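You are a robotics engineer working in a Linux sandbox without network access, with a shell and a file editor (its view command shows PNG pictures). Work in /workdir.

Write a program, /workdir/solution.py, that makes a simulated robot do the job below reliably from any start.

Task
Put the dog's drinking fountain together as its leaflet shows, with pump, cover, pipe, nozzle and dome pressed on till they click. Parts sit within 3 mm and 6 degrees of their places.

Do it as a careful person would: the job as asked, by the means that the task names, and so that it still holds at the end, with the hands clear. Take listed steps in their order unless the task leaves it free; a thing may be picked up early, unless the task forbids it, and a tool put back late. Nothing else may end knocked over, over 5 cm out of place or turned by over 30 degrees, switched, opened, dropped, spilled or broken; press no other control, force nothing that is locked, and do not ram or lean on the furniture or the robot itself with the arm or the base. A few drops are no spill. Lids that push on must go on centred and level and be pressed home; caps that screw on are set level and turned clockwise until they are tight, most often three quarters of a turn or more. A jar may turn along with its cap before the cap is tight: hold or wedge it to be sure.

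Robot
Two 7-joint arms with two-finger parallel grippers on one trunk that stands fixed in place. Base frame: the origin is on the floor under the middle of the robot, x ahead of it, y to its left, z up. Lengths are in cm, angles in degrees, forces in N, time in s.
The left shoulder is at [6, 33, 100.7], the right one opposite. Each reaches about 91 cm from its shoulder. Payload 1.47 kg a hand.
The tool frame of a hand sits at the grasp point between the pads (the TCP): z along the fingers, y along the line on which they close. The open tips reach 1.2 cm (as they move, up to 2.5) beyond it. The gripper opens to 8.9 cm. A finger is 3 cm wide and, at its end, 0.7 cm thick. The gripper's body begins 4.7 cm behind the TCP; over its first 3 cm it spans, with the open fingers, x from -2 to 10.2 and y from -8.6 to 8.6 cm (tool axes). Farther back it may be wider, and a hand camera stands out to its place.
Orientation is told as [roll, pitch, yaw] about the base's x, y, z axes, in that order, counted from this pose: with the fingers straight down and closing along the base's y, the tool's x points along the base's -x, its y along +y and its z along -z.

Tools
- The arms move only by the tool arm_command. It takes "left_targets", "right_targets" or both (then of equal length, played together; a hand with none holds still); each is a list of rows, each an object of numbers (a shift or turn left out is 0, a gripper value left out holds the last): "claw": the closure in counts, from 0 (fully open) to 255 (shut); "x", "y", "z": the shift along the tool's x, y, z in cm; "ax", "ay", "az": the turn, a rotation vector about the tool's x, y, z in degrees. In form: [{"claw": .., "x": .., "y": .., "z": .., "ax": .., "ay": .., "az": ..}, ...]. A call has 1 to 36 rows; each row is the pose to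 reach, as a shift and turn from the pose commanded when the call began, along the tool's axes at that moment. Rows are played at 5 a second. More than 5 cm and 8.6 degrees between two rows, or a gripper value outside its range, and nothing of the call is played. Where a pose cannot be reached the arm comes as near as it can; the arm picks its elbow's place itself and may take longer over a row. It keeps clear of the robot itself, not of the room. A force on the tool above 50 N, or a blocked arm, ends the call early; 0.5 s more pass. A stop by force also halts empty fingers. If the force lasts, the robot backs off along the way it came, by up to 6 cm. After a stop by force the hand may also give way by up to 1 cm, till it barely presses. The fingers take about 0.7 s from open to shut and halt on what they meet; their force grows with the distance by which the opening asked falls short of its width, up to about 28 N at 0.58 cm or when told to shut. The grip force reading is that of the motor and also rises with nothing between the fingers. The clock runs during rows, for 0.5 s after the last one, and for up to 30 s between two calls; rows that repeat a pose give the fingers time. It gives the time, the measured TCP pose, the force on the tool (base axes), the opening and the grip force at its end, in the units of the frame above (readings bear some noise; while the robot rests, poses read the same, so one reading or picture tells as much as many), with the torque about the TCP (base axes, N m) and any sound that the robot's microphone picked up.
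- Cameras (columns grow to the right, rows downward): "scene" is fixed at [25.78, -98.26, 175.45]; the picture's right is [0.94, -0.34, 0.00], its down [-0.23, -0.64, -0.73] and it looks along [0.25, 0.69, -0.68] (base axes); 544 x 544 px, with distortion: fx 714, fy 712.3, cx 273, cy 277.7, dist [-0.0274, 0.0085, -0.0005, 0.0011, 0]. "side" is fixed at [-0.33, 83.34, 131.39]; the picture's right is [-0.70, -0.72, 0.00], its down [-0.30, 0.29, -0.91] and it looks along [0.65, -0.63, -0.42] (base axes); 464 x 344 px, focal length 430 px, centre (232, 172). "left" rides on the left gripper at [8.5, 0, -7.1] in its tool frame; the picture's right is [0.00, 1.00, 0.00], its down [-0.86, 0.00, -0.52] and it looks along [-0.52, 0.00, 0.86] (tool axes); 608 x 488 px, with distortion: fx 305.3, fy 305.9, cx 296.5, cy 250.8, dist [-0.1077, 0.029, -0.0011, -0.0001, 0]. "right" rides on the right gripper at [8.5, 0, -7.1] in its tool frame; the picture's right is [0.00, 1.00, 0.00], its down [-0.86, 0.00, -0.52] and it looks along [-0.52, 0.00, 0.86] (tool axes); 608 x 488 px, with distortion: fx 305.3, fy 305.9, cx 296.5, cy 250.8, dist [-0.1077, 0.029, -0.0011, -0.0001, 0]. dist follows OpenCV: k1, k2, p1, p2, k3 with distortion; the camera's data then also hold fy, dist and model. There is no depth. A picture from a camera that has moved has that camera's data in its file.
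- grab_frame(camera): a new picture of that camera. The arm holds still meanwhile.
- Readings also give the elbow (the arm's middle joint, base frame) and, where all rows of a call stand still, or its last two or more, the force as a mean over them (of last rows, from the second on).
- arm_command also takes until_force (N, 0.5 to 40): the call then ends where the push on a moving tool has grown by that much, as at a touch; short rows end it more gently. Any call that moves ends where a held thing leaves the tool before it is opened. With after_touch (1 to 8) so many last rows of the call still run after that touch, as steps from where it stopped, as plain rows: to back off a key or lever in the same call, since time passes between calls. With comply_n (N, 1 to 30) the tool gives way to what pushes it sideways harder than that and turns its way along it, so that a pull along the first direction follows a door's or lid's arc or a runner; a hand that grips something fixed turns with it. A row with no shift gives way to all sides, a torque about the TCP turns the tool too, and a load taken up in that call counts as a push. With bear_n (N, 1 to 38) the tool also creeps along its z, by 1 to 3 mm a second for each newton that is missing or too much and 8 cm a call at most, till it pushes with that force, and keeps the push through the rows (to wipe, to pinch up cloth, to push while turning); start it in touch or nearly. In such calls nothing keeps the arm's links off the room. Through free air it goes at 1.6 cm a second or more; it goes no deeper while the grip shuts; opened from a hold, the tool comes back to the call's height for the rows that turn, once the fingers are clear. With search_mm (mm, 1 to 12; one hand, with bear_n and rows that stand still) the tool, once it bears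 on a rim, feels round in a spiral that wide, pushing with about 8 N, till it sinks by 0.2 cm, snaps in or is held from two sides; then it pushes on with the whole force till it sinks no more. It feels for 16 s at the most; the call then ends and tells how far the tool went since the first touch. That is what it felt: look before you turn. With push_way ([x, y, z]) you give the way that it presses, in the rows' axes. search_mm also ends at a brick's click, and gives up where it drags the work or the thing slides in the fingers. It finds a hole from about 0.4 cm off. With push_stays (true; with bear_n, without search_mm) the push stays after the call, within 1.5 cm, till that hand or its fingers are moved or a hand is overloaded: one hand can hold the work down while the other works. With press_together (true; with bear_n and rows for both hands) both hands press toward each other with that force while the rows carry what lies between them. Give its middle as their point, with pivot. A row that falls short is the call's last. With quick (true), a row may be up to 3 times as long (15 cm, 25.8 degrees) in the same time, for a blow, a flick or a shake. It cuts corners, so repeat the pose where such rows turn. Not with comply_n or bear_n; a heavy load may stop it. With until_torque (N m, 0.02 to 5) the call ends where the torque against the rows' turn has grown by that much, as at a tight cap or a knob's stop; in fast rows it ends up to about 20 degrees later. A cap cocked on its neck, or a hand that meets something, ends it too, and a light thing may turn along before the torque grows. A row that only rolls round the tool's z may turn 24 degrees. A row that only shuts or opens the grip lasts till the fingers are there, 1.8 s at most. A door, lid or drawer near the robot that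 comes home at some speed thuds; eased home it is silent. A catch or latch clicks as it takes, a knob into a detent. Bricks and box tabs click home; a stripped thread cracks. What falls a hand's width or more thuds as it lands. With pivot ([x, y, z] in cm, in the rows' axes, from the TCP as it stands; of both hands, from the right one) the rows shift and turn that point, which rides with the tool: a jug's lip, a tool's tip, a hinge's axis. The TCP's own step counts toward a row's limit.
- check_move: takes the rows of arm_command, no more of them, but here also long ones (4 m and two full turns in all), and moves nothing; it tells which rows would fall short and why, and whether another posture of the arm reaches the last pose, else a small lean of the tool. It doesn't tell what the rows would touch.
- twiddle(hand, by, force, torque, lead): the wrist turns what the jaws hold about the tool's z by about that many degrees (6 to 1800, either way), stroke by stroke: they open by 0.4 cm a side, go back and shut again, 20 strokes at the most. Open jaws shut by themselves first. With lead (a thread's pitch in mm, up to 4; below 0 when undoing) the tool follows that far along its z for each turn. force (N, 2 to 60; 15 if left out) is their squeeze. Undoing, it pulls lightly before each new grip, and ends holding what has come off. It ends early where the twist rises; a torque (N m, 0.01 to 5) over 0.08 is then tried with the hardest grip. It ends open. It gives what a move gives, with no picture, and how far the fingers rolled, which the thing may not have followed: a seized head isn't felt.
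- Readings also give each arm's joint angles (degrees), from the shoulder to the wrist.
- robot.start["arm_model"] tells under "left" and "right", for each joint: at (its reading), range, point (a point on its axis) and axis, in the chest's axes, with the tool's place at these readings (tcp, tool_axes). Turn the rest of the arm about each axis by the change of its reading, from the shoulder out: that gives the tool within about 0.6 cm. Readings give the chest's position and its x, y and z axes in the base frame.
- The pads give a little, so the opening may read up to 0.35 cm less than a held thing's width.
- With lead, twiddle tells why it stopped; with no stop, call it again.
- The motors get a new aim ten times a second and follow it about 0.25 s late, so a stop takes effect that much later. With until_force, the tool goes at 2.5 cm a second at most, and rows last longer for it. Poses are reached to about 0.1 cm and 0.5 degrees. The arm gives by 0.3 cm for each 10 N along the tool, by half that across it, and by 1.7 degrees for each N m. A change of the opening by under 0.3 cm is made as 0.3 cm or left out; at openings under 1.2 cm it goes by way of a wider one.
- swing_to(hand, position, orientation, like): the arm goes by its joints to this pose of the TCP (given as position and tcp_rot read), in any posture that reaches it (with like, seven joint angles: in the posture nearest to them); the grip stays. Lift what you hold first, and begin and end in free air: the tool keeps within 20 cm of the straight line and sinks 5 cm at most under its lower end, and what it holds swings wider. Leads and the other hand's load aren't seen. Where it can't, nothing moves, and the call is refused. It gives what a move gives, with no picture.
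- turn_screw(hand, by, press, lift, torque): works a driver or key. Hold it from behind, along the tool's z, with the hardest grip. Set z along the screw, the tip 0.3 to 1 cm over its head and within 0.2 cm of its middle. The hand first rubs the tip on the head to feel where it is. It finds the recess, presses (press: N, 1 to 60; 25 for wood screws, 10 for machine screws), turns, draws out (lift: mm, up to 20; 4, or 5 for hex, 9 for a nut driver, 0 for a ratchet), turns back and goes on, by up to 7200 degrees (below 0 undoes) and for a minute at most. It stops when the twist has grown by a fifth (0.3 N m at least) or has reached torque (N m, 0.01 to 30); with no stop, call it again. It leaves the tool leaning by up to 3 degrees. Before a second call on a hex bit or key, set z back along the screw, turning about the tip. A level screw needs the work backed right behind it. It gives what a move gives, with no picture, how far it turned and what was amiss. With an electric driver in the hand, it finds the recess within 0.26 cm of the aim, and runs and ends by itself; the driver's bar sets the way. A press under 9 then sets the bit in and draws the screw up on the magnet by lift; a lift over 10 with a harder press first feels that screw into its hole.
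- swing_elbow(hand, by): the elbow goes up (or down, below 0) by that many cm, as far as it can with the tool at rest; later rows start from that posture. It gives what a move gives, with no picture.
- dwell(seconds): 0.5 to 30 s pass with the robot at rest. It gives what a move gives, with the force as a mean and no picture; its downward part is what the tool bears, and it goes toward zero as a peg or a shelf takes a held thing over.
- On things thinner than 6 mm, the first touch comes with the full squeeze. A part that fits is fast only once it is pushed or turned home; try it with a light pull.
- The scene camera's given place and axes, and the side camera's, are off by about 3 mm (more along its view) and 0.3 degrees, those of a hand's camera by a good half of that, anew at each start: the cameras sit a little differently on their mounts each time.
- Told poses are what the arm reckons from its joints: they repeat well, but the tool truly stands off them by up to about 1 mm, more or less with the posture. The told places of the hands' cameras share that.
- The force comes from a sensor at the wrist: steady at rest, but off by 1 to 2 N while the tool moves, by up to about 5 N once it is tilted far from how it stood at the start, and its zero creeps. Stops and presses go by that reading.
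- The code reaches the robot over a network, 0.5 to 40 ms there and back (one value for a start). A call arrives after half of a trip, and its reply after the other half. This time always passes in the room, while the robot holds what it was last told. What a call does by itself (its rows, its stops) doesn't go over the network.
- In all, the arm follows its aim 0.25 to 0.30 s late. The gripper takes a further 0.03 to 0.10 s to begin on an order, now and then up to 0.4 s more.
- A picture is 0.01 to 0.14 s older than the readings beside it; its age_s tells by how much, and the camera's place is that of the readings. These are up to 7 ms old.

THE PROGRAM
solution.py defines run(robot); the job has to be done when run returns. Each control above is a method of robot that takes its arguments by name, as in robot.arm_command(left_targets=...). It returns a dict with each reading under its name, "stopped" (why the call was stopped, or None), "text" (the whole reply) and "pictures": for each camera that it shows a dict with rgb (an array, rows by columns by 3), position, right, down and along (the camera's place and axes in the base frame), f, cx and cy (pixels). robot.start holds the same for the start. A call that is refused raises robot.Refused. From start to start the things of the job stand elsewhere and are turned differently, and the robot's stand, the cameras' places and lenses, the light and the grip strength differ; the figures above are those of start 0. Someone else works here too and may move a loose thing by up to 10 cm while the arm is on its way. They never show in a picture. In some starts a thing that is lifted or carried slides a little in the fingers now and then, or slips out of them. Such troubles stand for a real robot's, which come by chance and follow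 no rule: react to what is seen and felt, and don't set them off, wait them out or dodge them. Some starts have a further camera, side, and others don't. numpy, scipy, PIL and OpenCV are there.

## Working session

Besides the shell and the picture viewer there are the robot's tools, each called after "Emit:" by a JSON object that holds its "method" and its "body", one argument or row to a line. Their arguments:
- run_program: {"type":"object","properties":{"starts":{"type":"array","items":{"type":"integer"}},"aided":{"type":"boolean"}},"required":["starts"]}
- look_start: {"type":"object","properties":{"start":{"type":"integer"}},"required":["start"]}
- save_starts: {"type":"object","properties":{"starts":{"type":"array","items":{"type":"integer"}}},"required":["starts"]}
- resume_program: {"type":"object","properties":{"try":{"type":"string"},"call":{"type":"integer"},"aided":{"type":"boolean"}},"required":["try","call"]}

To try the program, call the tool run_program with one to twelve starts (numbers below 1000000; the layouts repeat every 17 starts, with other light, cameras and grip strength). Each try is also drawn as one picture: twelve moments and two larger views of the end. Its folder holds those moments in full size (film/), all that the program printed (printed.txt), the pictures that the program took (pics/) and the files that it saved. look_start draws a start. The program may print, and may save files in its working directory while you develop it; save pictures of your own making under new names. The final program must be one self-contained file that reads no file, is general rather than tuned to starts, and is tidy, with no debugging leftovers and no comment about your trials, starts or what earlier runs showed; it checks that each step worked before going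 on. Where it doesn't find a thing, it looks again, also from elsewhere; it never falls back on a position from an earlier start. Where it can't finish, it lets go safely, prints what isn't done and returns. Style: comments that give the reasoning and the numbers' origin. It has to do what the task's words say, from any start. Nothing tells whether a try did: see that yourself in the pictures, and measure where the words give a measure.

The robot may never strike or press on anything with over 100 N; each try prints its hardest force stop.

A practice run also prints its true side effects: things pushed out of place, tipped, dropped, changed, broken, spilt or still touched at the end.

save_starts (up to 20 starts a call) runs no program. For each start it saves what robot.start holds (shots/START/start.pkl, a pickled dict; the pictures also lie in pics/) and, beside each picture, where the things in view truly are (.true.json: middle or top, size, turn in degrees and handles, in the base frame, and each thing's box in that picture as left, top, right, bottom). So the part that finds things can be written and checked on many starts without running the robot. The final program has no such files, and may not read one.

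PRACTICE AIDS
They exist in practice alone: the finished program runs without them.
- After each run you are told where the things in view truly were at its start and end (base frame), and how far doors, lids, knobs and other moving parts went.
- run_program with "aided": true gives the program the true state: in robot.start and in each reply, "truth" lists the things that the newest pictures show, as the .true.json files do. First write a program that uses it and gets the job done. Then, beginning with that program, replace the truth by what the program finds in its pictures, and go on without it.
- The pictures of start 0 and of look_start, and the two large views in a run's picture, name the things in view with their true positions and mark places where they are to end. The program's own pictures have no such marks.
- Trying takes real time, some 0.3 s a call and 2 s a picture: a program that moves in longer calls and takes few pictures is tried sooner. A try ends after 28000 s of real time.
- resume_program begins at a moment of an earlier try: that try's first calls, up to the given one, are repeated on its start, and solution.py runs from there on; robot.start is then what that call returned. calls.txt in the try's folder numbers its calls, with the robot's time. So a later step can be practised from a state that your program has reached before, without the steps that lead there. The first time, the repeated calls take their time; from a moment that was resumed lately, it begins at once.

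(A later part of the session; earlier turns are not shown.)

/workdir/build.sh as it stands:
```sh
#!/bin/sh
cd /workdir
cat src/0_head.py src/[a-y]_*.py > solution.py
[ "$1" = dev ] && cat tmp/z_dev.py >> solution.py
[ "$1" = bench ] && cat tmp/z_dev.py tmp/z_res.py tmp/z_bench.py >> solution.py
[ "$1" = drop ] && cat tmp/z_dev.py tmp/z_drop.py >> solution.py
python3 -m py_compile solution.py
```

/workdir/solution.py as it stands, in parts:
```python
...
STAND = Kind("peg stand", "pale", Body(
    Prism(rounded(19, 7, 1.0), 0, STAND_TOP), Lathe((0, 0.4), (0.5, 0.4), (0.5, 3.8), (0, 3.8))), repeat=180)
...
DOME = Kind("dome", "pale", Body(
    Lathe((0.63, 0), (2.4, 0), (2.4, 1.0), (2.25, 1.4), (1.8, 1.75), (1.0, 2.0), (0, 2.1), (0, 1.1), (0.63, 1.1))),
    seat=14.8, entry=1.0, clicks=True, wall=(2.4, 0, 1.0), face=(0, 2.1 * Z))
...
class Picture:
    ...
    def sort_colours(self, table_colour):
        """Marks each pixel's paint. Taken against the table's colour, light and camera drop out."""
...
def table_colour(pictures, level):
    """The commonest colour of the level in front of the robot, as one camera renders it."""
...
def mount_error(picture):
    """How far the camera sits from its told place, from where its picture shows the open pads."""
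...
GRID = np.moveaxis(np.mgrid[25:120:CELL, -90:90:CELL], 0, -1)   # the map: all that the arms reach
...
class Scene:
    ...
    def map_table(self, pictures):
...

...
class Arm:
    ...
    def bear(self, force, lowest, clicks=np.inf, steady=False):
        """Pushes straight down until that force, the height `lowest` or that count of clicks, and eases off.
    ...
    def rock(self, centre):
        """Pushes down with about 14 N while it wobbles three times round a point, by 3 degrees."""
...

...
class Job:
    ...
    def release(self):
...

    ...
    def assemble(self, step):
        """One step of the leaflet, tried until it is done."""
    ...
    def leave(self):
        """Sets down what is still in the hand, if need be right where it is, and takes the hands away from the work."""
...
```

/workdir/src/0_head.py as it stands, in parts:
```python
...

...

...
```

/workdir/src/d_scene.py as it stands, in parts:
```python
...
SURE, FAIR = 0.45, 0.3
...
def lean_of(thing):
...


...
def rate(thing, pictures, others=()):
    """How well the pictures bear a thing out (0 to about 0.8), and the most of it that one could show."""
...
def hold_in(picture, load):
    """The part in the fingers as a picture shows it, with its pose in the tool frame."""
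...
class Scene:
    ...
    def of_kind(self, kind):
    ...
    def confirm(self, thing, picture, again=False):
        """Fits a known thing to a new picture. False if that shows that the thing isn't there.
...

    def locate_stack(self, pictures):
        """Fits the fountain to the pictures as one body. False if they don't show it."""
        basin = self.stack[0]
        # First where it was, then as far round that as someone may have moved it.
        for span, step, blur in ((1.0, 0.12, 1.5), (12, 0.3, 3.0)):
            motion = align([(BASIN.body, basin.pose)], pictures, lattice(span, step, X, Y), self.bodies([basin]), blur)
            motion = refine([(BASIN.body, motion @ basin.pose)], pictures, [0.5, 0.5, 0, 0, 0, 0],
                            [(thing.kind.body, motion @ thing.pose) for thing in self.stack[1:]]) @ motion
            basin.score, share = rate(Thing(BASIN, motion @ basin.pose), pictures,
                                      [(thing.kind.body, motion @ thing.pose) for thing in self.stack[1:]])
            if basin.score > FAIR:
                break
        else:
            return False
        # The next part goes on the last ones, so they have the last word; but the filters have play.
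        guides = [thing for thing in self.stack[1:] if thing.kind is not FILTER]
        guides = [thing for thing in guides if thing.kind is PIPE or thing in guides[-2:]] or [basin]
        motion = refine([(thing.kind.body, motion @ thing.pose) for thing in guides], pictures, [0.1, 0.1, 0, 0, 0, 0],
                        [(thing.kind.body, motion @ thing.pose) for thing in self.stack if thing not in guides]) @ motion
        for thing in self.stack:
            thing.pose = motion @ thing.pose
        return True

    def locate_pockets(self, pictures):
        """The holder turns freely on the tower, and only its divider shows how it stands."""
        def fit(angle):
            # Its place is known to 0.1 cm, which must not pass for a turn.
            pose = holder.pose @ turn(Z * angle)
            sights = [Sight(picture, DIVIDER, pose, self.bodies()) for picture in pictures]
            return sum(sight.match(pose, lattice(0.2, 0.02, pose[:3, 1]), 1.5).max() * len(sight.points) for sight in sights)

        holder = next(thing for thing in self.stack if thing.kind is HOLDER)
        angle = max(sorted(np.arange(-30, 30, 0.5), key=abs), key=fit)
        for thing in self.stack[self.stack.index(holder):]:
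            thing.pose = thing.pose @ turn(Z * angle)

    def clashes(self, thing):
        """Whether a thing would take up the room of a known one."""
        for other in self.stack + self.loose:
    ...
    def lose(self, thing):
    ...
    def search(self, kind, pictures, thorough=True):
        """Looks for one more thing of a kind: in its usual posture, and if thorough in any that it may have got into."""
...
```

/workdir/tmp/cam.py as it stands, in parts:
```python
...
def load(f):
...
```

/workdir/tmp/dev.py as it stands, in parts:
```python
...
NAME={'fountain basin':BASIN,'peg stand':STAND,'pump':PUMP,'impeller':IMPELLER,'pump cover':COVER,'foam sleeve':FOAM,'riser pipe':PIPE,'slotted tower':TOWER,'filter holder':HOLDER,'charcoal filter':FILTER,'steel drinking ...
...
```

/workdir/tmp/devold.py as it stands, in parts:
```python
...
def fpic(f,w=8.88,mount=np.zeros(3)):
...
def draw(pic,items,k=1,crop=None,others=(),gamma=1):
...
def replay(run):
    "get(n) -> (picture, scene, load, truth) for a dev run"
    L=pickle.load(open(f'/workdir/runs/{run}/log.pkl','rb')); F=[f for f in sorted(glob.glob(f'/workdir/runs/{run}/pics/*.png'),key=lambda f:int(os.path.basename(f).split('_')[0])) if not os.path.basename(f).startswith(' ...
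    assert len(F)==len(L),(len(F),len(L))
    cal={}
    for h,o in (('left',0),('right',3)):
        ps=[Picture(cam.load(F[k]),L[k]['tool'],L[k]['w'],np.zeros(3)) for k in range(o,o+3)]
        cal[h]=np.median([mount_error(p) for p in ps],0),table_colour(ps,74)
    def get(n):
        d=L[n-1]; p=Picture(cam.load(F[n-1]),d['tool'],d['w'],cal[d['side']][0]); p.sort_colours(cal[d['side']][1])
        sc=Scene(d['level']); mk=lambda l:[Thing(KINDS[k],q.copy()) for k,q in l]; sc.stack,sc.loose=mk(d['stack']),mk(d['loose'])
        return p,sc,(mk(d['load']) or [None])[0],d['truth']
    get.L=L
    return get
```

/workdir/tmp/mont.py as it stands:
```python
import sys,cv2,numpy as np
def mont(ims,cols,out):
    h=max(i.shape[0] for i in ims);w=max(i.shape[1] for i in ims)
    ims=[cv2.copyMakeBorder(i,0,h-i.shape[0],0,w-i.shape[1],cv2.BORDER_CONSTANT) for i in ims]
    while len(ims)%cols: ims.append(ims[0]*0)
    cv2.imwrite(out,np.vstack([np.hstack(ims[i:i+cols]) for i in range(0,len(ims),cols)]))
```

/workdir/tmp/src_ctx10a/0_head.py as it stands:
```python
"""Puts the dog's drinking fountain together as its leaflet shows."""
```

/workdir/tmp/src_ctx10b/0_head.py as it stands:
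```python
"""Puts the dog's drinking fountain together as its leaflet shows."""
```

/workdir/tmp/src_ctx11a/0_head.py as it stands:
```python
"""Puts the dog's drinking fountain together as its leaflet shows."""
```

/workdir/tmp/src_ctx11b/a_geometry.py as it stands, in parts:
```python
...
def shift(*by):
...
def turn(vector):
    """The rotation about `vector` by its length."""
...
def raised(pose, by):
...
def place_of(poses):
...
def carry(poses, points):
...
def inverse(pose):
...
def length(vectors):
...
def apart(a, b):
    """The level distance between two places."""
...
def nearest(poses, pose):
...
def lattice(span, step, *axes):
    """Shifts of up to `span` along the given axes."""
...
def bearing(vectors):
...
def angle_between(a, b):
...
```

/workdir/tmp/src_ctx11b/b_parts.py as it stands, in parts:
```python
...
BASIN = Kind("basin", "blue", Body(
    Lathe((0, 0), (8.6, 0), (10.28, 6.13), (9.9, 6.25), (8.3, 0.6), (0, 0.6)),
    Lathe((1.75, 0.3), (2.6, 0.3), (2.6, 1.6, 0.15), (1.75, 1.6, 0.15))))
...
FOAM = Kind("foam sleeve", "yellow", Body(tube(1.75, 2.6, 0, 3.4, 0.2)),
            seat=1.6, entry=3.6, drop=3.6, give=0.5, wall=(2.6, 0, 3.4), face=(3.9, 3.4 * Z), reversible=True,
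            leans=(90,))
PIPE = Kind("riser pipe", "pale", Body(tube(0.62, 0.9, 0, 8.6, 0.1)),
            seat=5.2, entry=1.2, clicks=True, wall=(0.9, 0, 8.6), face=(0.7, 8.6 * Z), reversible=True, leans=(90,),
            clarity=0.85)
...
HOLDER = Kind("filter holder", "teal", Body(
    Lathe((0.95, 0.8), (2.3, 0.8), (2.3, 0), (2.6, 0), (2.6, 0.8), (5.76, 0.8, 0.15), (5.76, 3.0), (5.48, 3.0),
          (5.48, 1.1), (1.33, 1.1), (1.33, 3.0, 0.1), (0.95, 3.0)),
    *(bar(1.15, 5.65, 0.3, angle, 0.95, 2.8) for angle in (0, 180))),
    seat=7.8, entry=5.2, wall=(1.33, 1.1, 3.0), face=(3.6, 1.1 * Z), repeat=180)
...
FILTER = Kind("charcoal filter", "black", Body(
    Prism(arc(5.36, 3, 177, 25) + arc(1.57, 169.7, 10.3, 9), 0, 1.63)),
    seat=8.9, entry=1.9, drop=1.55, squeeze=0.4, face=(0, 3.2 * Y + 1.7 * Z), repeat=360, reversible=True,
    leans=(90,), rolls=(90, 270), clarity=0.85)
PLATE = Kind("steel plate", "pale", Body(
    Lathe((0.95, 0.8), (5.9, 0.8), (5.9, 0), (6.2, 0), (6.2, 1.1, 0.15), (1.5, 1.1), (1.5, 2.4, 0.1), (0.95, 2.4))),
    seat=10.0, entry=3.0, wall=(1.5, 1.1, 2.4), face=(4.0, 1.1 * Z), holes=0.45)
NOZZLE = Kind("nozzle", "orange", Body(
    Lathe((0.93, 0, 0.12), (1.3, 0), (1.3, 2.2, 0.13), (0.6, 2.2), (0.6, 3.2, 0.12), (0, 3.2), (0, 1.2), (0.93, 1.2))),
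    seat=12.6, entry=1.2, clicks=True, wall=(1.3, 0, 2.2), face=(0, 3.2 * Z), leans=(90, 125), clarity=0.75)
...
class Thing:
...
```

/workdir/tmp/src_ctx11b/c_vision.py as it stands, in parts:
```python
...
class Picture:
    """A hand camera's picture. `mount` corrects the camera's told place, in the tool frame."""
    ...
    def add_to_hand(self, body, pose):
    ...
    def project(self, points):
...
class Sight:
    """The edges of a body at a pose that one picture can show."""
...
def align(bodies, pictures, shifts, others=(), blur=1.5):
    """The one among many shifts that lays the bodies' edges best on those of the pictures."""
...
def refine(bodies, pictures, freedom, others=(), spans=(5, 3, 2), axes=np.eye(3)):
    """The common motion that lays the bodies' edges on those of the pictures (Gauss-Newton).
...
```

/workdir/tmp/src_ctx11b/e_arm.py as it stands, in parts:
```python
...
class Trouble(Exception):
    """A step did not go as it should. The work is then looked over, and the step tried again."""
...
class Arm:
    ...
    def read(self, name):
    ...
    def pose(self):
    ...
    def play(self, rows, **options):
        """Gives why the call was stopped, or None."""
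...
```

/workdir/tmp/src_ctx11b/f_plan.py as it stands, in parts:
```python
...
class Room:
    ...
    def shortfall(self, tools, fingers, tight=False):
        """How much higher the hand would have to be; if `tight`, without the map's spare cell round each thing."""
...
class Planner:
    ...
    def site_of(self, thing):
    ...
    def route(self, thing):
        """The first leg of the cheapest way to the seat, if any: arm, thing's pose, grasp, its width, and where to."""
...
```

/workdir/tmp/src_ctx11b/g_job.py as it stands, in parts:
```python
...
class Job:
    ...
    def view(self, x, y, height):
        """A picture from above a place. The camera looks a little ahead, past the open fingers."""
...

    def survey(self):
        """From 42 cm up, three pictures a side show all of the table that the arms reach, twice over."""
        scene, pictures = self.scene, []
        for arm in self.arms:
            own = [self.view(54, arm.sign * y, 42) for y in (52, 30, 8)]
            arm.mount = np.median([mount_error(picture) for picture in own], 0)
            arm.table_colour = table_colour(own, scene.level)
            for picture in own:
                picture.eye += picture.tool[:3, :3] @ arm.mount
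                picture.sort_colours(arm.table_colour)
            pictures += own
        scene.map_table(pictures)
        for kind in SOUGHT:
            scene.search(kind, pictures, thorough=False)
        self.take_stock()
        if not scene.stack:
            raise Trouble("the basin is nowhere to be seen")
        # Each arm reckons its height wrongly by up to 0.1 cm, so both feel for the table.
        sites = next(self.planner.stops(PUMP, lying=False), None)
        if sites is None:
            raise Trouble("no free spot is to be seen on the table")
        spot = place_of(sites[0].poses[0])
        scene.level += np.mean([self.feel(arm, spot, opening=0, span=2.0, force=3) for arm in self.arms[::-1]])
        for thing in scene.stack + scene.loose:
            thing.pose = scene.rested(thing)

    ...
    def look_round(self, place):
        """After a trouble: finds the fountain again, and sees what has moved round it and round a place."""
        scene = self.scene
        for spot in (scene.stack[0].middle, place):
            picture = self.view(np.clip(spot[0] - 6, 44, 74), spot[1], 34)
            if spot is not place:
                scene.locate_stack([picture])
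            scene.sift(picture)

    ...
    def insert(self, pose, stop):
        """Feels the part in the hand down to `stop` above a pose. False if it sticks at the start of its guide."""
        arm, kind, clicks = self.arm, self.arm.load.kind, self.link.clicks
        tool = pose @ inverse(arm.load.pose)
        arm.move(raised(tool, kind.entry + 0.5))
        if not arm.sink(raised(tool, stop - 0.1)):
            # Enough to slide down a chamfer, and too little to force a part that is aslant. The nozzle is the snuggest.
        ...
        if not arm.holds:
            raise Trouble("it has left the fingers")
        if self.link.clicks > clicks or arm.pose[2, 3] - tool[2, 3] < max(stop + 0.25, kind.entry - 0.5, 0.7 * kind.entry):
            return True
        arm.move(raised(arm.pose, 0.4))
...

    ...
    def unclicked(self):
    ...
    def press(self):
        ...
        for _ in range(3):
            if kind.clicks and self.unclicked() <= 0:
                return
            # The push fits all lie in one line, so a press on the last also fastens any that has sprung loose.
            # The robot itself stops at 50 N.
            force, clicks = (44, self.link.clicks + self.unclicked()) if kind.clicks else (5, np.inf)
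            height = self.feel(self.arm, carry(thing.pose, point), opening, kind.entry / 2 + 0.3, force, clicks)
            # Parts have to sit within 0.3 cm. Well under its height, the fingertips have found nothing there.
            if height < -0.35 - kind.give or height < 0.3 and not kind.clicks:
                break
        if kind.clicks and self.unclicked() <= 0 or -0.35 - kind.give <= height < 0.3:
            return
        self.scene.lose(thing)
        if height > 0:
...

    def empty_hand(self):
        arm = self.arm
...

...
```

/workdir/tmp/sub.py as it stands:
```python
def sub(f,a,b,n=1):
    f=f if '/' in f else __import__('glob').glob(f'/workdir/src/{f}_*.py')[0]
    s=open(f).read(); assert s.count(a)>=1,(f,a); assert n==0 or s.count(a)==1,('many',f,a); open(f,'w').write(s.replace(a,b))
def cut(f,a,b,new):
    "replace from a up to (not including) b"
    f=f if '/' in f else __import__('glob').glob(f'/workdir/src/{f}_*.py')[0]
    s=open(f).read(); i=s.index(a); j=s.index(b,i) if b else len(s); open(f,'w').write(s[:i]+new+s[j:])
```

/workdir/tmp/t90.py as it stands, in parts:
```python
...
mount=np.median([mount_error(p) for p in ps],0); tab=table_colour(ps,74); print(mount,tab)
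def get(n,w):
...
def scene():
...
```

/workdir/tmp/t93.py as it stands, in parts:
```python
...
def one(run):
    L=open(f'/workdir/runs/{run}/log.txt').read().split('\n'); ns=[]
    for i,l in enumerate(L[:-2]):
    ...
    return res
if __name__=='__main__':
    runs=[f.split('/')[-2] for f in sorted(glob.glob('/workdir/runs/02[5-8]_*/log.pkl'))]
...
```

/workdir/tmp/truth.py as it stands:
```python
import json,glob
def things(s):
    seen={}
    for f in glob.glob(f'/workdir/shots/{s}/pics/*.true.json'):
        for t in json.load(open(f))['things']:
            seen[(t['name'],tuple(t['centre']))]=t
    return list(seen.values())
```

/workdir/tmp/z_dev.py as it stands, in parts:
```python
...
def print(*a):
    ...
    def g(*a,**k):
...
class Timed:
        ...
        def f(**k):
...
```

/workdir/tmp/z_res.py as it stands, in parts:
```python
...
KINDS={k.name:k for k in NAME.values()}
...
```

```bash
cd /workdir; for d in runs/029_* runs/030_*; do echo $d $(stat -c %y $d/printed.txt | cut -c12-19) $(stat -c %y $d/pics/007_left.png 2>/dev/null| cut -c12-19) $(ls -t $d/pics/*.png | head -1 | xargs stat -c %y | cut -c12-19); done; awk '{print}' tmp/t93.out | grep -v "jump\[-\?0\.\(08\)\? *-\?0\.\(08\)\? *\]" | grep -v "jump\[ *-\?0\.\(08\)\? \+-\?0\.\(08\)\? *\]" | head -60; wc -l tmp/t93.out
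```

```text
runs/029_start153 21:07:15 00:00:00 00:00:00
runs/029_start154 21:09:49 00:00:00 00:00:00
runs/029_start155 00:29:16 00:00:00 00:00:00
runs/029_start156 21:05:15 00:00:00 00:00:00
runs/029_start157 21:10:34 00:00:00 00:00:00
runs/029_start158 21:07:13 00:00:00 00:00:00
runs/029_start159 21:05:18 00:00:00 00:00:00
runs/029_start160 21:06:34 00:00:00 00:00:00
runs/029_start161 21:05:42 00:00:00 00:00:00
runs/029_start162 21:10:25 00:00:00 00:00:00
runs/029_start163 21:01:05 00:00:00 00:00:00
runs/029_start164 21:17:29 00:00:00 00:00:00
runs/030_start155 01:21:23 00:00:00
025_start104 57 0 nozzle along-0.32 sc0.53 sh0.11 jump[0.16 0.24] old[-0.02  0.16] new[0.01 0.19]
025_start104 58 1 nozzle along-0.32 sc0.56 sh0.22 jump[0.08 0.16] old[-0.08  0.04] new[-0.02  0.18]
025_start110 15 1 impeller along-0.86 sc0.48 sh0.79 jump[0.16 0.16] old[ 0.03 -0.11] new[ 0.04 -0.1 ]
025_start110 22 0 sleeve along-0.86 sc0.52 sh0.54 jump[ 0.   -0.16] old[ 0.01 -0.08] new[ 0.02 -0.08]
025_start110 38 0 pipe along-0.86 sc0.52 sh0.53 jump[0.16 0.  ] old[-0.04 -0.14] new[-0.03 -0.14]
025_start110 56 0 filter along-0.85 sc0.57 sh0.26 jump[-0.16  0.  ] old[-0.02 -0.08] new[-0.02 -0.08]
025_start110 78 0 plate along-0.85 sc0.54 sh0.24 jump[-0.08 -0.16] old[0.17 0.15] new[-0.03  0.02]
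025_start112 22 0 sleeve along-0.85 sc0.44 sh0.54 jump[-0.16  0.  ] old[ 0.01 -0.11] new[-0.01 -0.12]
025_start112 39 1 filter along-0.86 sc0.61 sh0.47 jump[0.   0.16] old[0.05 0.03] new[0.06 0.06]
025_start115 19 0 cover along-0.86 sc0.45 sh0.71 jump[0.4  0.24] old[-0.22 -0.29] new[ 0.02 -0.13]
025_start115 23 0 sleeve along-0.85 sc0.45 sh0.54 jump[ 0.16 -0.08] old[ 0.06 -0.15] new[ 0.06 -0.15]
025_start118 56 1 nozzle along-0.87 sc0.66 sh0.48 jump[ 0.32 -0.08] old[-0.03  0.11] new[-0.01  0.1 ]
026_start124 80 0 nozzle along-0.44 sc0.66 sh0.16 jump[0.08 0.16] old[-0.21  0.01] new[-0.19  0.04]
026_start132 37 0 pipe along0.03 sc0.72 sh0.32 jump[-0.16 -0.16] old[0.26 0.11] new[0.25 0.11]
026_start132 38 1 pipe along0.03 sc0.66 sh0.33 jump[-0.16 -0.16] old[0.24 0.1 ] new[0.24 0.09]
027_start138 39 0 pipe along0.01 sc0.66 sh0.33 jump[-0.48 -0.24] old[0.78 0.14] new[ 0.24 -0.11]
027_start138 40 1 pipe along0.01 sc0.65 sh0.33 jump[-0.4  -0.08] old[0.58 0.01] new[ 0.2  -0.12]
028_start148 32 0 pipe along0.02 sc0.64 sh0.34 jump[-0.32  0.24] old[ 0.33 -0.36] new[ 0.21 -0.28]
028_start148 33 1 pipe along0.02 sc0.64 sh0.34 jump[-0.24  0.24] old[ 0.2  -0.28] new[ 0.19 -0.27]
304 tmp/t93.out
```

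```bash
cd /workdir; tail -3 tmp/t93.out; pgrep -f t93; cat > tmp/ed.py <<'EOF'
from sub import *
cut('d','    def locate_stack(','    def locate_pockets(','''    def locate_stack(self, pictures):
        """Fits the fountain to the pictures as one body. False if they don't show it."""
        def parted(chosen):
            """The chosen parts and the others, as they have been moved so far."""
            return ([(thing.kind.body, motion @ thing.pose) for thing in self.stack if (thing in chosen) == wanted]
                    for wanted in (True, False))

        basin = self.stack[0]
        # First where it was, then as far round that as someone may have moved it.
        for span, step, blur in ((1.0, 0.12, 1.5), (12, 0.3, 3.0)):
            motion = align([(BASIN.body, basin.pose)], pictures, lattice(span, step, X, Y), self.bodies([basin]), blur)
            bodies, others = parted([basin])
            motion = refine(bodies, pictures, [0.5, 0.5, 0, 0, 0, 0], others) @ motion
            basin.score = rate(Thing(BASIN, motion @ basin.pose), pictures, list(parted([basin]))[1])[0]
            if basin.score > FAIR:
                break
        else:
            return False
        # The next part goes on the last ones, so they have the last word; but the filters have play.
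        guides = [thing for thing in self.stack[1:] if thing.kind is not FILTER]
        guides = [thing for thing in guides if thing.kind is PIPE or thing in guides[-2:]] or [basin]
        # Where little of the basin is in view, one edge of its rim can pass for the other, 0.4 cm off.
        bodies, others = parted([basin, *guides])
        motion = align(bodies, pictures, lattice(1.0, 0.08, X, Y), others) @ motion
        bodies, others = parted(guides)
        motion = refine(bodies, pictures, [0.1, 0.1, 0, 0, 0, 0], others) @ motion
        for thing in self.stack:
            thing.pose = motion @ thing.pose
        return True

    def is_aslant(self, thing, picture):
        """Whether a part on the fountain fits a picture best when it leans."""
        seat, thing.perched = thing.pose, True
        self.confirm(thing, picture)
        lean, thing.pose, thing.perched = lean_of(thing), seat, False
        return lean > 10

''')
sub('g','''        if self.link.clicks > clicks or arm.pose[2, 3] - tool[2, 3] < max(stop + 0.25, kind.entry - 0.5, 0.7 * kind.entry):
''','''        # On the rim of its guide it would stand at `entry`, and heights are known to about 0.3 cm.
        if self.link.clicks > clicks or arm.pose[2, 3] - tool[2, 3] < max(stop + 0.25, kind.entry - 0.5, 0.6 * kind.entry):
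''')
cut('g','''        if kind.clicks and self.unclicked() <= 0 or -0.35''','    def empty_hand(','''        if kind.clicks and self.unclicked() <= 0:
            return
        is_there = height >= -0.35 - kind.give
        # The fingertips slide down a push fit that is wedged aslant, so one that hasn't clicked is also looked at.
        if is_there and height < 0.3 and not (kind.clicks and self.scene.is_aslant(thing, self.view_of(thing.middle))):
            return
        self.scene.lose(thing)
        if is_there:
            self.scene.loose.insert(0, Thing(kind, raised(thing.pose, max(height, 0.3)), perched=True))
        raise Trouble(f"it does not sit in its place; its top is {height:+.1f} cm off")

''')
sub('g','''    def survey(self):''','''    def view_of(self, place):
        """A picture with a place near its middle, from high enough to show the whole fountain."""
        return self.view(np.clip(place[0] - 6, 44, 74), place[1], 34)

    def survey(self):''')
sub('g','''            picture = self.view(np.clip(spot[0] - 6, 44, 74), spot[1], 34)
''','''            picture = self.view_of(spot)
''')
EOF
(cd tmp; python3 ed.py); ./build.sh; awk 'length>125' src/*.py; python3 tmp/t90.py
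cat > tmp/t94.py <<'EOF'
from t90 import *
for n in (714,854,991):
    p=get(n,8.88); sc=scene(); th=Thing(NOZZLE,raised(sc.stack[0].pose,NOZZLE.seat)); sc.stack.append(th)
    a=sc.is_aslant(th,p); ok=sc.locate_stack([p]); sc.lose(th); t=Thing(NOZZLE,raised(th.pose,.3),perched=True); sc.loose.append(t); c=sc.confirm(t,p)
    print(n,place_of(p.tool),'aslant',a,ok,place_of(sc.stack[0].pose),c,t.score,t.middle,lean_of(t),bearing(t.axis))
# upright push fits on top of the stack, hand empty
for run in [f.split('/')[-2] for f in sorted(glob.glob('/workdir/runs/02[78]_*/log.pkl'))]:
    L=pickle.load(open(f'/workdir/runs/{run}/log.pkl','rb')); seen=set(); g=None
    for d in L:
        if d['stack'] and KINDS[d['stack'][-1][0]].clicks and not d['load'] and apart(place_of(d['tool']),place_of(d['stack'][0][1]))<12 and abs(d['tool'][2,3]-98.5)<1.2 and d['stack'][-1][0] not in seen:
            seen.add(d['stack'][-1][0]); g=g or replay(run); p,sc,_,T=g(d['n']); print(run,d['n'],sc.stack[-1].kind.name,sc.is_aslant(sc.stack[-1],p),round(sc.stack[-1].score,2),flush=True)
EOF
timeout 400 python3 tmp/t94.py
```

```text
027_start144 73 1 nozzle along-0.43 sc0.65 sh0.26 jump[0.   0.08] old[-0.06 -0.05] new[-0.06 -0.05]
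028_start148 32 0 pipe along0.02 sc0.64 sh0.34 jump[-0.32  0.24] old[ 0.33 -0.36] new[ 0.21 -0.28]
028_start148 33 1 pipe along0.02 sc0.64 sh0.34 jump[-0.24  0.24] old[ 0.2  -0.28] new[ 0.19 -0.27]
[ 0.03 -0.13 -0.05] [291.72 244.48 178.52]
514 [70.56  4.64 92.42] hold 0.5370970114911596 [-0.06  0.04 -0.12] 0.4576296860858186
  basin true (np.float64(0.13132359731232482), np.float64(0.12171052631578948))
True 0.4724181075569344 [70.32  6.79 74.  ]
518 [69.94  7.96 91.77] hold 0.547368701261299 [-0.06  0.04 -0.12] 0.4478263748087279
  basin true (np.float64(0.22429189611228295), np.float64(0.23026315789473684))
True 0.4420506669765949 [70.3   6.69 74.  ]
[ 0.03 -0.13 -0.05] [291.72 244.48 178.52]
714 [62.48  6.35 97.21] aslant True True [70.51  6.43 74.  ] True 0.8799793681055713 [70.04  5.91 88.53] 27.17707850680429 -131.14414750408721
854 [62.4   6.48 97.19] aslant True True [70.52  6.46 74.  ] True 0.889738640173014 [70.05  5.91 88.51] 27.51797590661112 -132.48231003083944
991 [62.45  6.45 97.22] aslant True True [70.54  6.43 74.  ] True 0.8935210228835357 [70.05  5.92 88.54] 27.237168394050123 -132.7240357807008
027_start138 50 riser pipe False 0.85
027_start139 33 pump cover False 0.71
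027_start141 27 pump cover True 0.64
027_start143 32 pump False 0.68
027_start144 35 riser pipe False 0.78
028_start141 45 pump False 0.72
028_start145 14 pump True 0.68
028_start146 32 pump cover False 0.66
028_start148 37 riser pipe False 0.78
028_start148 96 nozzle False 0.91
028_start150 39 pump cover False 0.72
028_start151 49 pump cover False 0.65
```

```bash
cd /workdir; cat > tmp/t95.py <<'EOF'
from t90 import *
tool=shift(70,8.07,90.25)@turn(Z*-90.4)@turn(Y*-39.9)@turn(X*.3)@turn(Y*180)
true=inverse(tool)@shift(70.1,6.4,87.8)
sc=scene(); load=Thing(NOZZLE,true); pics=[]; ims=[]
for n in (514,518):
    p=get(n,2.6); load=hold_in(p,load); p.add_to_hand(NOZZLE.body,p.tool@load.pose); pics.append(p)
    sc.locate_stack(pics); print(place_of(sc.stack[0].pose), place_of(p.tool@load.pose))
G=[t for t in sc.stack if t.kind in (PIPE,PLATE,HOLDER)]; O=[(t.kind.body,t.pose) for t in sc.stack if t not in G]
for fr in ([.1,.1,0],[.1,.1,.1],[.3,.3,.3]):
  for sp in ((5,3,2),(8,5,3,2)):
    print(fr,sp,place_of(refine([(t.kind.body,t.pose) for t in G],pics,fr+[0]*3,O,sp)@sc.stack[0].pose))
for p in pics:
    im=draw(p,[],3)
    for t in G+sc.stack[:1]:
        s=Sight(p,t.kind.body,t.pose,sc.bodies([t]))
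        for u,v in p.project(carry(t.pose,s.points)): cv2.circle(im,(int((u+.5)*3),int((v+.5)*3)),1,(0,0,255),-1)
    ims.append(im[:840,200:1650])
cv2.imwrite('tmp/o.png',cv2.resize(np.vstack(ims),None,fx=.85,fy=.85,interpolation=cv2.INTER_AREA))
EOF
python3 tmp/t95.py
```

```text
[ 0.03 -0.13 -0.05] [291.72 244.48 178.52]
[70.32  6.79 74.  ] [70.59  3.03 89.85]
[70.3   6.69 74.  ] [69.96  6.33 89.21]
[0.1, 0.1, 0] (5, 3, 2) [70.3   6.69 74.  ]
[0.1, 0.1, 0] (8, 5, 3, 2) [70.3  6.7 74. ]
[0.1, 0.1, 0.1] (5, 3, 2) [70.31  6.51 73.76]
[0.1, 0.1, 0.1] (8, 5, 3, 2) [70.28  6.44 73.68]
[0.3, 0.3, 0.3] (5, 3, 2) [70.31  6.49 73.74]
[0.3, 0.3, 0.3] (8, 5, 3, 2) [70.28  6.43 73.67]
```

View /workdir/tmp/o.png

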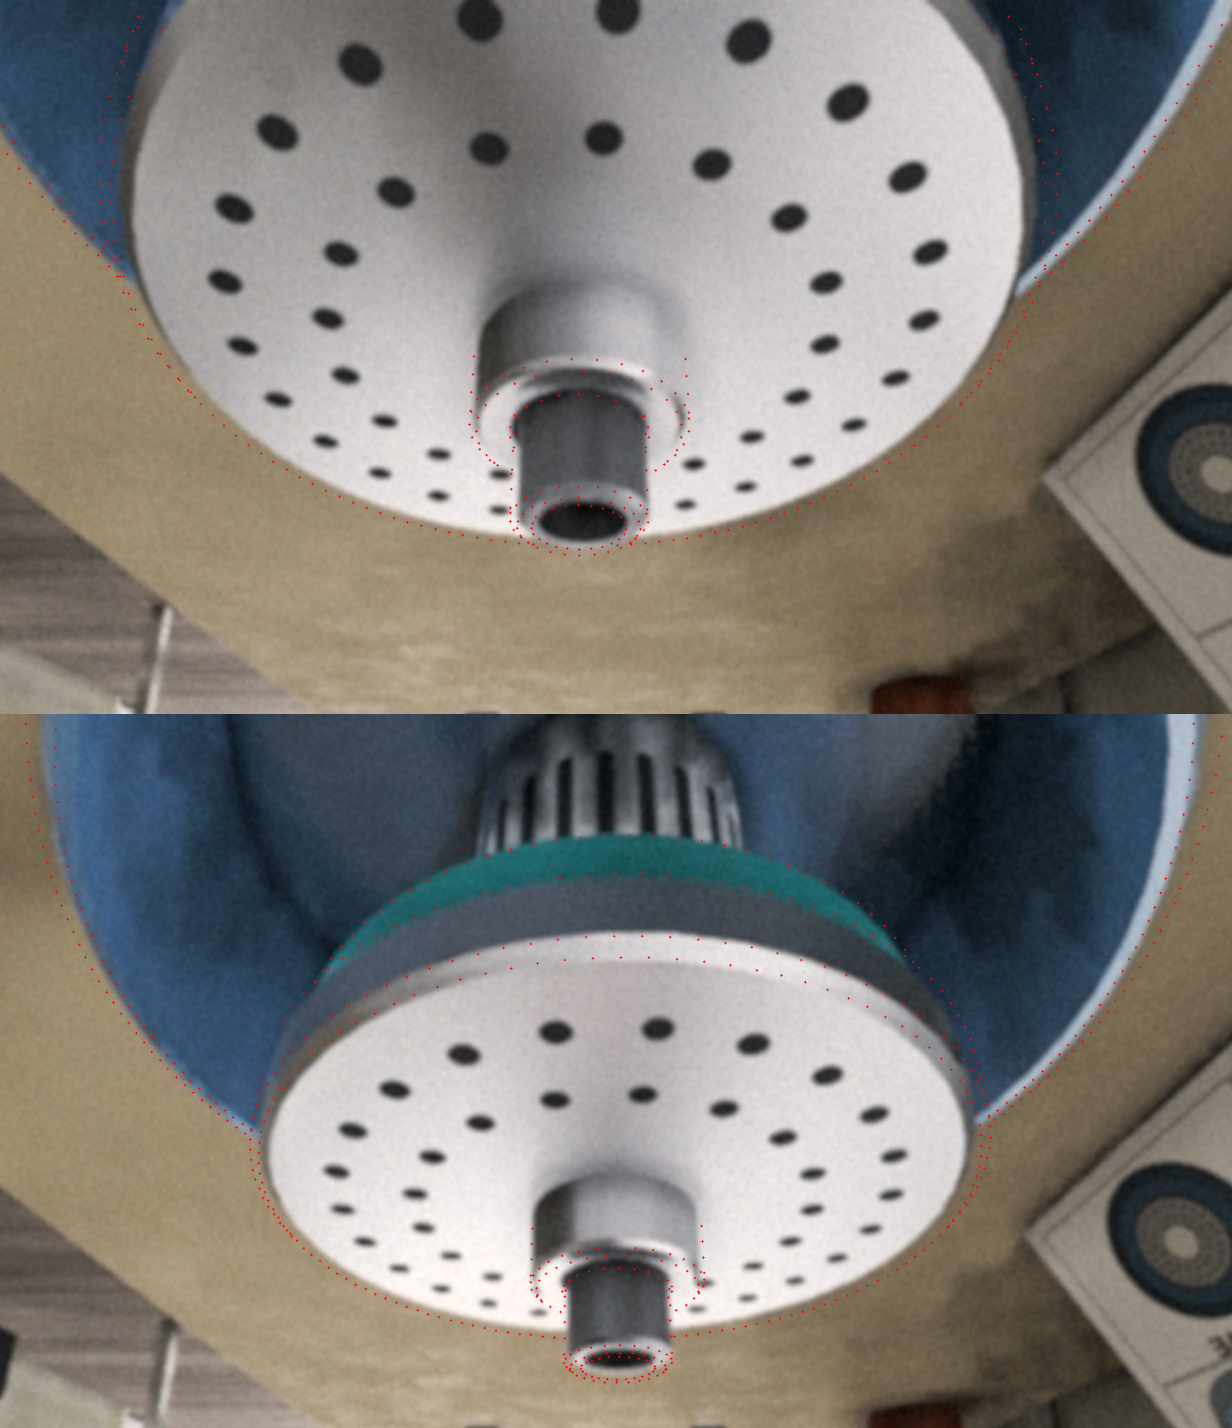

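```bash
cd /workdir; cat > tmp/t96.py <<'EOF'
from dev import *
from multiprocessing import Pool
def locate(self, pictures):
    basin = self.stack[0]
    motion = align([(BASIN.body, basin.pose)], pictures, lattice(1.0, .12, X, Y), self.bodies([basin]), 1.5)
    B=lambda ts,m:[(t.kind.body,m@t.pose) for t in ts]
    motion = refine([(BASIN.body, motion @ basin.pose)], pictures, [0.5, 0.5, 0, 0, 0, 0],B(self.stack[1:],motion)) @ motion
    guides = [thing for thing in self.stack[1:] if thing.kind is not FILTER]
    guides = [thing for thing in guides if thing.kind is PIPE or thing in guides[-2:]] or [basin]
    both=[t for t in self.stack if t is basin or t in guides]
    m2=align(B(both,motion),pictures,lattice(1.0,0.08,X,Y),B([t for t in self.stack if t not in both],motion))@motion
    return [refine(B(guides,m),pictures,[0.1,0.1,z,0,0,0],B([t for t in self.stack if t not in guides],m))@m for m,z in ((motion,0),(m2,0),(m2,.03),(m2,.1))],guides
def one(run):
    L=open(f'/workdir/runs/{run}/log.txt').read().split('\n'); ns=[]
    for i,l in enumerate(L[:-2]):
        if l.startswith(' pic') and L[i+1].startswith('  hold') and L[i+2].startswith('  stack'): ns.append(int(l.split()[0][3:]))
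    pairs=[n for n in ns if n+1 in ns and n-1 not in ns]; get=None; res=[]; G=pickle.load(open(f'/workdir/runs/{run}/log.pkl','rb'))
    for n in pairs:
        d=G[n-1]; along=(d['tool'][:3,:3]@[-.519,0,.855])[2]
        if not KINDS[d['load'][0][0]].clicks and d['load'][0][0]!='impeller': continue
        if along<-0.8 and not run.startswith('025') and d['load'][0][0]!='nozzle': continue
        pics=[]; get=get or replay(run)
        for k in (n,n+1):
            p,sc,load,T=get(k)
            l=hold_in(p,load); p.add_to_hand(l.kind.body,p.tool@l.pose); pics.append(p)
        out,guides=locate(sc,pics)
        g=[t for t in guides if t.kind is PIPE] if l.kind is NOZZLE else [t for t in guides if t.kind is not FOAM]; g=g[-1]
        t=[t for t in T if NAME.get(t['name']) is g.kind]; h=[t for t in T if NAME.get(t['name']) is l.kind]
        if not t or not h: continue
        eh=carry(p.tool@l.pose,l.kind.body.middle)-h[0]['centre']
        res.append((run,l.kind.name,along,np.array([carry(m,g.middle)-t[0]['centre']-eh for m in out])))
    return res
if __name__=='__main__':
    runs=[f.split('/')[-2] for f in sorted(glob.glob('/workdir/runs/02[2-8]_*/log.pkl'))]
    with Pool(2) as P: R=sum(P.map(one,runs,1),[])
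    pickle.dump(R,open('/workdir/tmp/t96.pkl','wb'))
    for name in sorted({r[1] for r in R}):
        for shallow in (0,1):
            E=np.array([r[3] for r in R if r[1]==name and (r[2]>-0.7)==shallow])
            if len(E): print(name,'shallow' if shallow else 'steep',len(E),'xy rms',np.sqrt((E[...,:2]**2).sum(-1).mean(0)).round(3).tolist(),'max',length(E[...,:2]).max(0),'z rms',np.sqrt((E[...,2]**2).mean(0)))
EOF
timeout 570 python3 tmp/t96.py
```

```text
dome steep 11 xy rms [0.067, 0.068, 0.071, 0.075] max [0.11 0.11 0.11 0.13] z rms [0.07 0.07 0.06 0.08]
impeller steep 12 xy rms [0.087, 0.085, 0.089, 0.106] max [0.18 0.18 0.19 0.22] z rms [0.04 0.04 0.03 0.06]
nozzle steep 37 xy rms [0.111, 0.112, 0.102, 0.097] max [0.24 0.23 0.22 0.22] z rms [0.14 0.14 0.12 0.15]
nozzle shallow 6 xy rms [0.111, 0.144, 0.132, 0.133] max [0.2  0.21 0.18 0.18] z rms [0.06 0.06 0.05 0.06]
pump steep 12 xy rms [0.076, 0.083, 0.069, 0.068] max [0.17 0.17 0.12 0.11] z rms [0.05 0.05 0.07 0.09]
pump shallow 2 xy rms [0.094, 0.094, 0.113, 0.122] max [0.1  0.1  0.13 0.13] z rms [0.13 0.13 0.15 0.15]
pump cover steep 12 xy rms [0.074, 0.073, 0.074, 0.074] max [0.11 0.11 0.11 0.13] z rms [0.07 0.07 0.07 0.08]
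riser pipe steep 12 xy rms [0.066, 0.066, 0.066, 0.066] max [0.1  0.1  0.09 0.1 ] z rms [0.03 0.03 0.03 0.06]
riser pipe shallow 3 xy rms [0.286, 0.237, 0.159, 0.137] max [0.34 0.33 0.22 0.19] z rms [0.05 0.05 0.07 0.08]
```

```bash
cd /workdir; cat > tmp/ed.py <<'EOF'
from sub import *
sub('d','''        bodies, others = parted(guides)
        motion = refine(bodies, pictures, [0.1, 0.1, 0, 0, 0, 0], others) @ motion
        for thing in self.stack:
            thing.pose = motion @ thing.pose
''','''        # The height is known by touch. It only gets some play here so that a shallow view's error doesn't go sideways.
        bodies, others = parted(guides)
        motion = refine(bodies, pictures, [0.1, 0.1, 0.04, 0, 0, 0], others) @ motion
        for thing in self.stack:
            thing.pose = shift(*motion[:2, 3], 0) @ thing.pose
''')
EOF
(cd tmp; python3 ed.py); ./build.sh; awk 'length>125' src/*.py; python3 tmp/t90.py | grep True
cat > tmp/mk155.py <<'EOF'
from t90 import *
import base64,zlib
ps2=[fpic(R+f'{n:03d}_right.png',8.88) for n in (16,18,20)]
m2=np.median([mount_error(p) for p in ps2],0); tab2=table_colour(ps2,74)
pics=[get(n,8.88) for n in (7,9,12)]
for n in (16,18,20):
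    p=fpic(R+f'{n:03d}_right.png',8.88,m2); p.sort_colours(tab2); pics.append(p)
sc=scene(); sc.map_table(pics)
for x,y,r in ((70.6,6.5,11),(53.9,6,2),(50.9,-21.2,4),(84.2,28.8,4),(68,46.9,7),(61.4,-13.7,6),(59.2,-37.7,6),(76.1,-14.5,7),(79.6,-30,3),(48.4,-4.3,3),(49.4,30.2,5),(62.2,26.6,3),(61.9,34.5,3.4)): sc.bare|=apart(GRID,(x,y))<r
loose=[(DOME.name,shift(61.9,34.5,74).tolist()),(STAND.name,(shift(49.4,30.2,74)@turn(Z*-83)).tolist())]
d=dict(level=74.,stack=[(t.kind.name,t.pose.tolist()) for t in sc.stack],loose=loose,bare=np.packbits(sc.bare).tolist(),arms=dict(left=(mount.tolist(),tab.tolist()),right=(m2.tolist(),tab2.tolist())))
open('/workdir/tmp/z_b3.py','w').write(f'''
import base64,zlib
D=pickle.loads(zlib.decompress(base64.b64decode({base64.b64encode(zlib.compress(pickle.dumps(d)))!r})))
KINDS={{k.name:k for k in NAME.values()}}
ATTEMPTS=3
def _run(robot):
    job=Job(robot); sc=job.scene; d=D
    sc.level=d['level']; sc.stack,sc.loose=([Thing(KINDS[k],np.array(q)) for k,q in d[n]] for n in ('stack','loose'))
    sc.bare=np.unpackbits(np.array(d['bare'],np.uint8))[:sc.bare.size].reshape(sc.bare.shape)>0
    for a in job.arms: a.mount,a.table_colour=map(np.array,d['arms'][a.side])
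    job.link.clicks=3; arm=job.arm=job.arms[0]
    arm.load=Thing(NOZZLE,inverse(arm.pose)@shift(70.1,6.4,87.8))
    arm.bear(13,0,4); arm.rock(carry(arm.pose@arm.load.pose,0.6*Z))
    for t in sc.stack: t.pose=shift(-0.55,-0.04,0)@t.pose
    sc.stack.append(Thing(NOZZLE,raised(sc.stack[0].pose,NOZZLE.seat))); job.release()
    try:
        job.assemble(10); job.assemble(11)
    except Trouble as e: print('Not done',e)
    job.leave()
''')
EOF
python3 tmp/mk155.py; cat src/0_head.py src/[a-y]_*.py tmp/z_dev.py tmp/z_b3.py > solution.py; python3 -m py_compile solution.py
```

```text
True 0.4724181075569344 [70.33  6.7  74.  ]
True 0.4424178313346453 [70.32  6.57 74.  ]
[ 0.03 -0.13 -0.05] [291.72 244.48 178.52]
```

Emit:
{"method": "resume_program", "body": {
  "try": "029_start155",
  "call": 474,
  "aided": true
}}

```text
start 155: the program ran to its end; ended at 857 s after 77 calls; force stops 0; side effects: none; picture: runs/031_start155/film.png
truly, at the start (base frame, cm): fountain basin middle [70.6, 6.5, 77.1], turned -9.0 degrees; impeller middle [53.9, 6.0, 75.3], turned -154.0 degrees; foam sleeve middle [50.9, -21.2, 75.7], turned 32.0 degrees; slotted tower middle [84.2, 28.8, 78.0], turned -155.0 degrees; filter holder middle [68.0, 46.9, 75.5], turned 157.0 degrees; charcoal filter middle [61.4, -13.7, 74.9], turned 97.0 degrees; charcoal filter middle [59.2, -37.7, 74.9], turned -101.0 degrees; steel drinking plate middle [76.1, -14.5, 75.2], turned 74.0 degrees; pump middle [79.6, -30.0, 75.6], turned 47.0 degrees; pump cover middle [48.4, -4.3, 75.6], turned 135.0 degrees; riser pipe middle [49.4, 30.2, 79.1], turned -83.0 degrees; nozzle middle [62.2, 26.6, 75.3], turned 169.0 degrees; splash dome middle [61.9, 34.5, 75.0], turned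 161.0 degrees; peg stand middle [49.4, 30.2, 75.9], turned -83.0 degrees
truly, at the end (base frame, cm): fountain basin middle [70.6, 6.5, 77.1], turned -9.0 degrees; slotted tower middle [70.6, 6.5, 78.6], turned -169.0 degrees; filter holder middle [70.6, 6.5, 83.3], turned 137.0 degrees; steel drinking plate middle [70.6, 6.5, 85.2], turned 86.0 degrees; riser pipe middle [70.6, 6.5, 83.5], turned -95.0 degrees; nozzle middle [70.1, 5.8, 88.7], turned 90.0 degrees; splash dome middle [61.9, 34.5, 75.0], turned 161.0 degrees; peg stand middle [49.4, 30.2, 75.9], turned -83.0 degrees
The nozzle: it does not sit in its place; its top is +0.2 cm off.
The nozzle: it has to be taken in another way.
The nozzle: it has to be taken in another way.
Not done the nozzle could not be fitted
{'arm_command': 590.6, 'swing_to': 9.1, 'check_move': 10.1, 'grab_frame': 7.7} real 643 cpu 27 mounts [array([ 0.03, -0.13, -0.05]), array([0.03, 0.02, 0.19])] level 74.0
```

```bash
cd /workdir; ./build.sh; grep -v nudge runs/031_start155/log.txt | cut -c1-200
```

```text
  ROCKED z90.14 clicks 3
  UNWIND left [-33. -33.   0. 128.   0.  84.  -3.]
   lower free=True off[-0.03 -0.05 -0.14] q[  8.  46.  25.  62. -18.  68.   0.]
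   sink free=False off[ 0.03 -0.05  1.33]
  FEEL 0.16 clicks=3 t775
   lower free=True off[0.03 0.01 0.02] q[  9.  46.  24.  61. -18.  68.  -0.]
   sink free=False off[ 0.04 -0.06  1.06]
  FEEL 0.17 clicks=3 t789
   lower free=True off[-0.01  0.02  0.07] q[  9.  45.  23.  62. -17.  68.  -0.]
   sink free=False off[ 0.11 -0.01  1.06]
  FEEL 0.17 clicks=3 t802
 pic1 left t807 [61.91  6.51 97.09] tilt39 az-0 w8.88
  confirm nozzle True 0.86 [70.17  5.72 88.31] lean31 e[ 0.07 -0.08 -0.39] a60.3
The nozzle: it does not sit in its place; its top is +0.2 cm off.
 pic2 left t809 [61.94  6.47 97.21] tilt39 az0 w8.88
  stack True 0.63 [70.52  6.44 77.12] e[-0.08 -0.06  0.03] a0.0 top e[-0.08 -0.06  0.  ] a0.0
 pic3 left t811 [53.73  6.52 97.09] tilt39 az-1 w8.88
ROUTE nozzle left [70.46  6.22 90.12] tilt10 az-30 -> [51.5  9.  74. ] cpu5
 pic4 left t819 [70.43  6.17 92.49] tilt10 az-30 w8.88
  confirm nozzle True 0.78 [69.86  5.75 88.64] lean29 e[-0.24 -0.05 -0.06] a57.4
The nozzle: it has to be taken in another way.
 pic5 left t823 [62.41  6.56 97.19] tilt39 az-0 w8.88
  stack True 0.63 [70.49  6.44 77.12] e[-0.11 -0.06  0.03] a0.0 top e[-0.11 -0.06  0.  ] a0.0
 pic6 left t825 [62.28  6.12 97.15] tilt39 az-0 w8.88
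ROUTE nozzle right [69.44  5.18 89.93] tilt29 az21 -> [ 60.5  -18.25  74.  ] cpu12
 pic7 right t850 [69.47  5.13 94.92] tilt28 az21 w8.8
  confirm nozzle True 0.78 [70.12  5.83 88.82] lean32 e[0.02 0.03 0.12] a60.4
The nozzle: it has to be taken in another way.
Not done the nozzle could not be fitted
{'arm_command': 590.6, 'swing_to': 9.1, 'check_move': 10.1, 'grab_frame': 7.7} real 643 cpu 27 mounts [array([ 0.03, -0.13, -0.05]), array([0.03, 0.02, 0.19])] level 74.0
```

```bash
cd /workdir; cat > tmp/t97.py <<'EOF'
from dev import *
import base64,zlib,re
D=pickle.loads(zlib.decompress(base64.b64decode(re.search(r"b'(.*?)'",open('/workdir/tmp/z_b3.py').read())[1])))
L=pickle.load(open('/workdir/runs/031_start155/log.pkl','rb')); F=sorted(f for f in glob.glob('/workdir/runs/031_start155/pics/*.png') if not os.path.basename(f).startswith('000')); print(len(L),len(F))
class K: readings={}
for n in (4,7):
    d=L[n-1]; sc=Scene(74); mk=lambda l:[Thing(KINDS[k],q.copy(),perched=k=='nozzle') for k,q in l]; sc.stack,sc.loose=mk(d['stack']),mk(d['loose'])
    sc.bare=np.unpackbits(np.array(D['bare'],np.uint8))[:sc.bare.size].reshape(sc.bare.shape)>0
    pl=Planner([Arm(K,s) for s in ('left','right')],sc); th=sc.of_kind(NOZZLE)[0]
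    arm,pose,grasp,w,on=pl.route(th); print(arm.side,place_of(pose@grasp),'lean',lean_of(th),bearing(th.axis),'grasp',place_of(grasp),grasp[:3,2])
    p=Picture(cam.load(F[n-1]),d['tool'],d['w'],d['mount']); p.sort_colours(d['tab']); sc.confirm(th,p)
    site=pl.site_of(th); tool=nearest(site.poses,pose)@grasp
    print('  after',lean_of(th),bearing(th.axis),angle_between(tool[:3,2],d['tool'][:3,2]),angle_between(tool[:3,2],(pose@grasp)[:3,2]),site.room.shortfall(tool,site.fingers))
EOF
python3 tmp/t97.py
```

```text
7 7
left [70.46  6.22 90.12] lean 0.0 0.0 grasp [0.47 0.   3.22] [ 0.17 -0.   -0.98]
  after 28.683893223244738 -126.06090734911731 27.66601279112103 27.192078377849985 3.3243337603494183
right [69.44  5.18 89.93] lean 28.683893223244738 -126.06090734911731 grasp [0.   0.   3.07] [ 0. -0. -1.]
  after 32.04112118692938 -126.87627596404958 3.6057720213272835 3.3823610663220838 2.0401328374243946
```

```bash
cd /workdir; sed -i 's/^ATTEMPTS=3/ATTEMPTS=7/' tmp/z_b3.py; cat src/0_head.py src/[a-y]_*.py tmp/z_dev.py tmp/z_b3.py > solution.py
```

```text
(no output)
```

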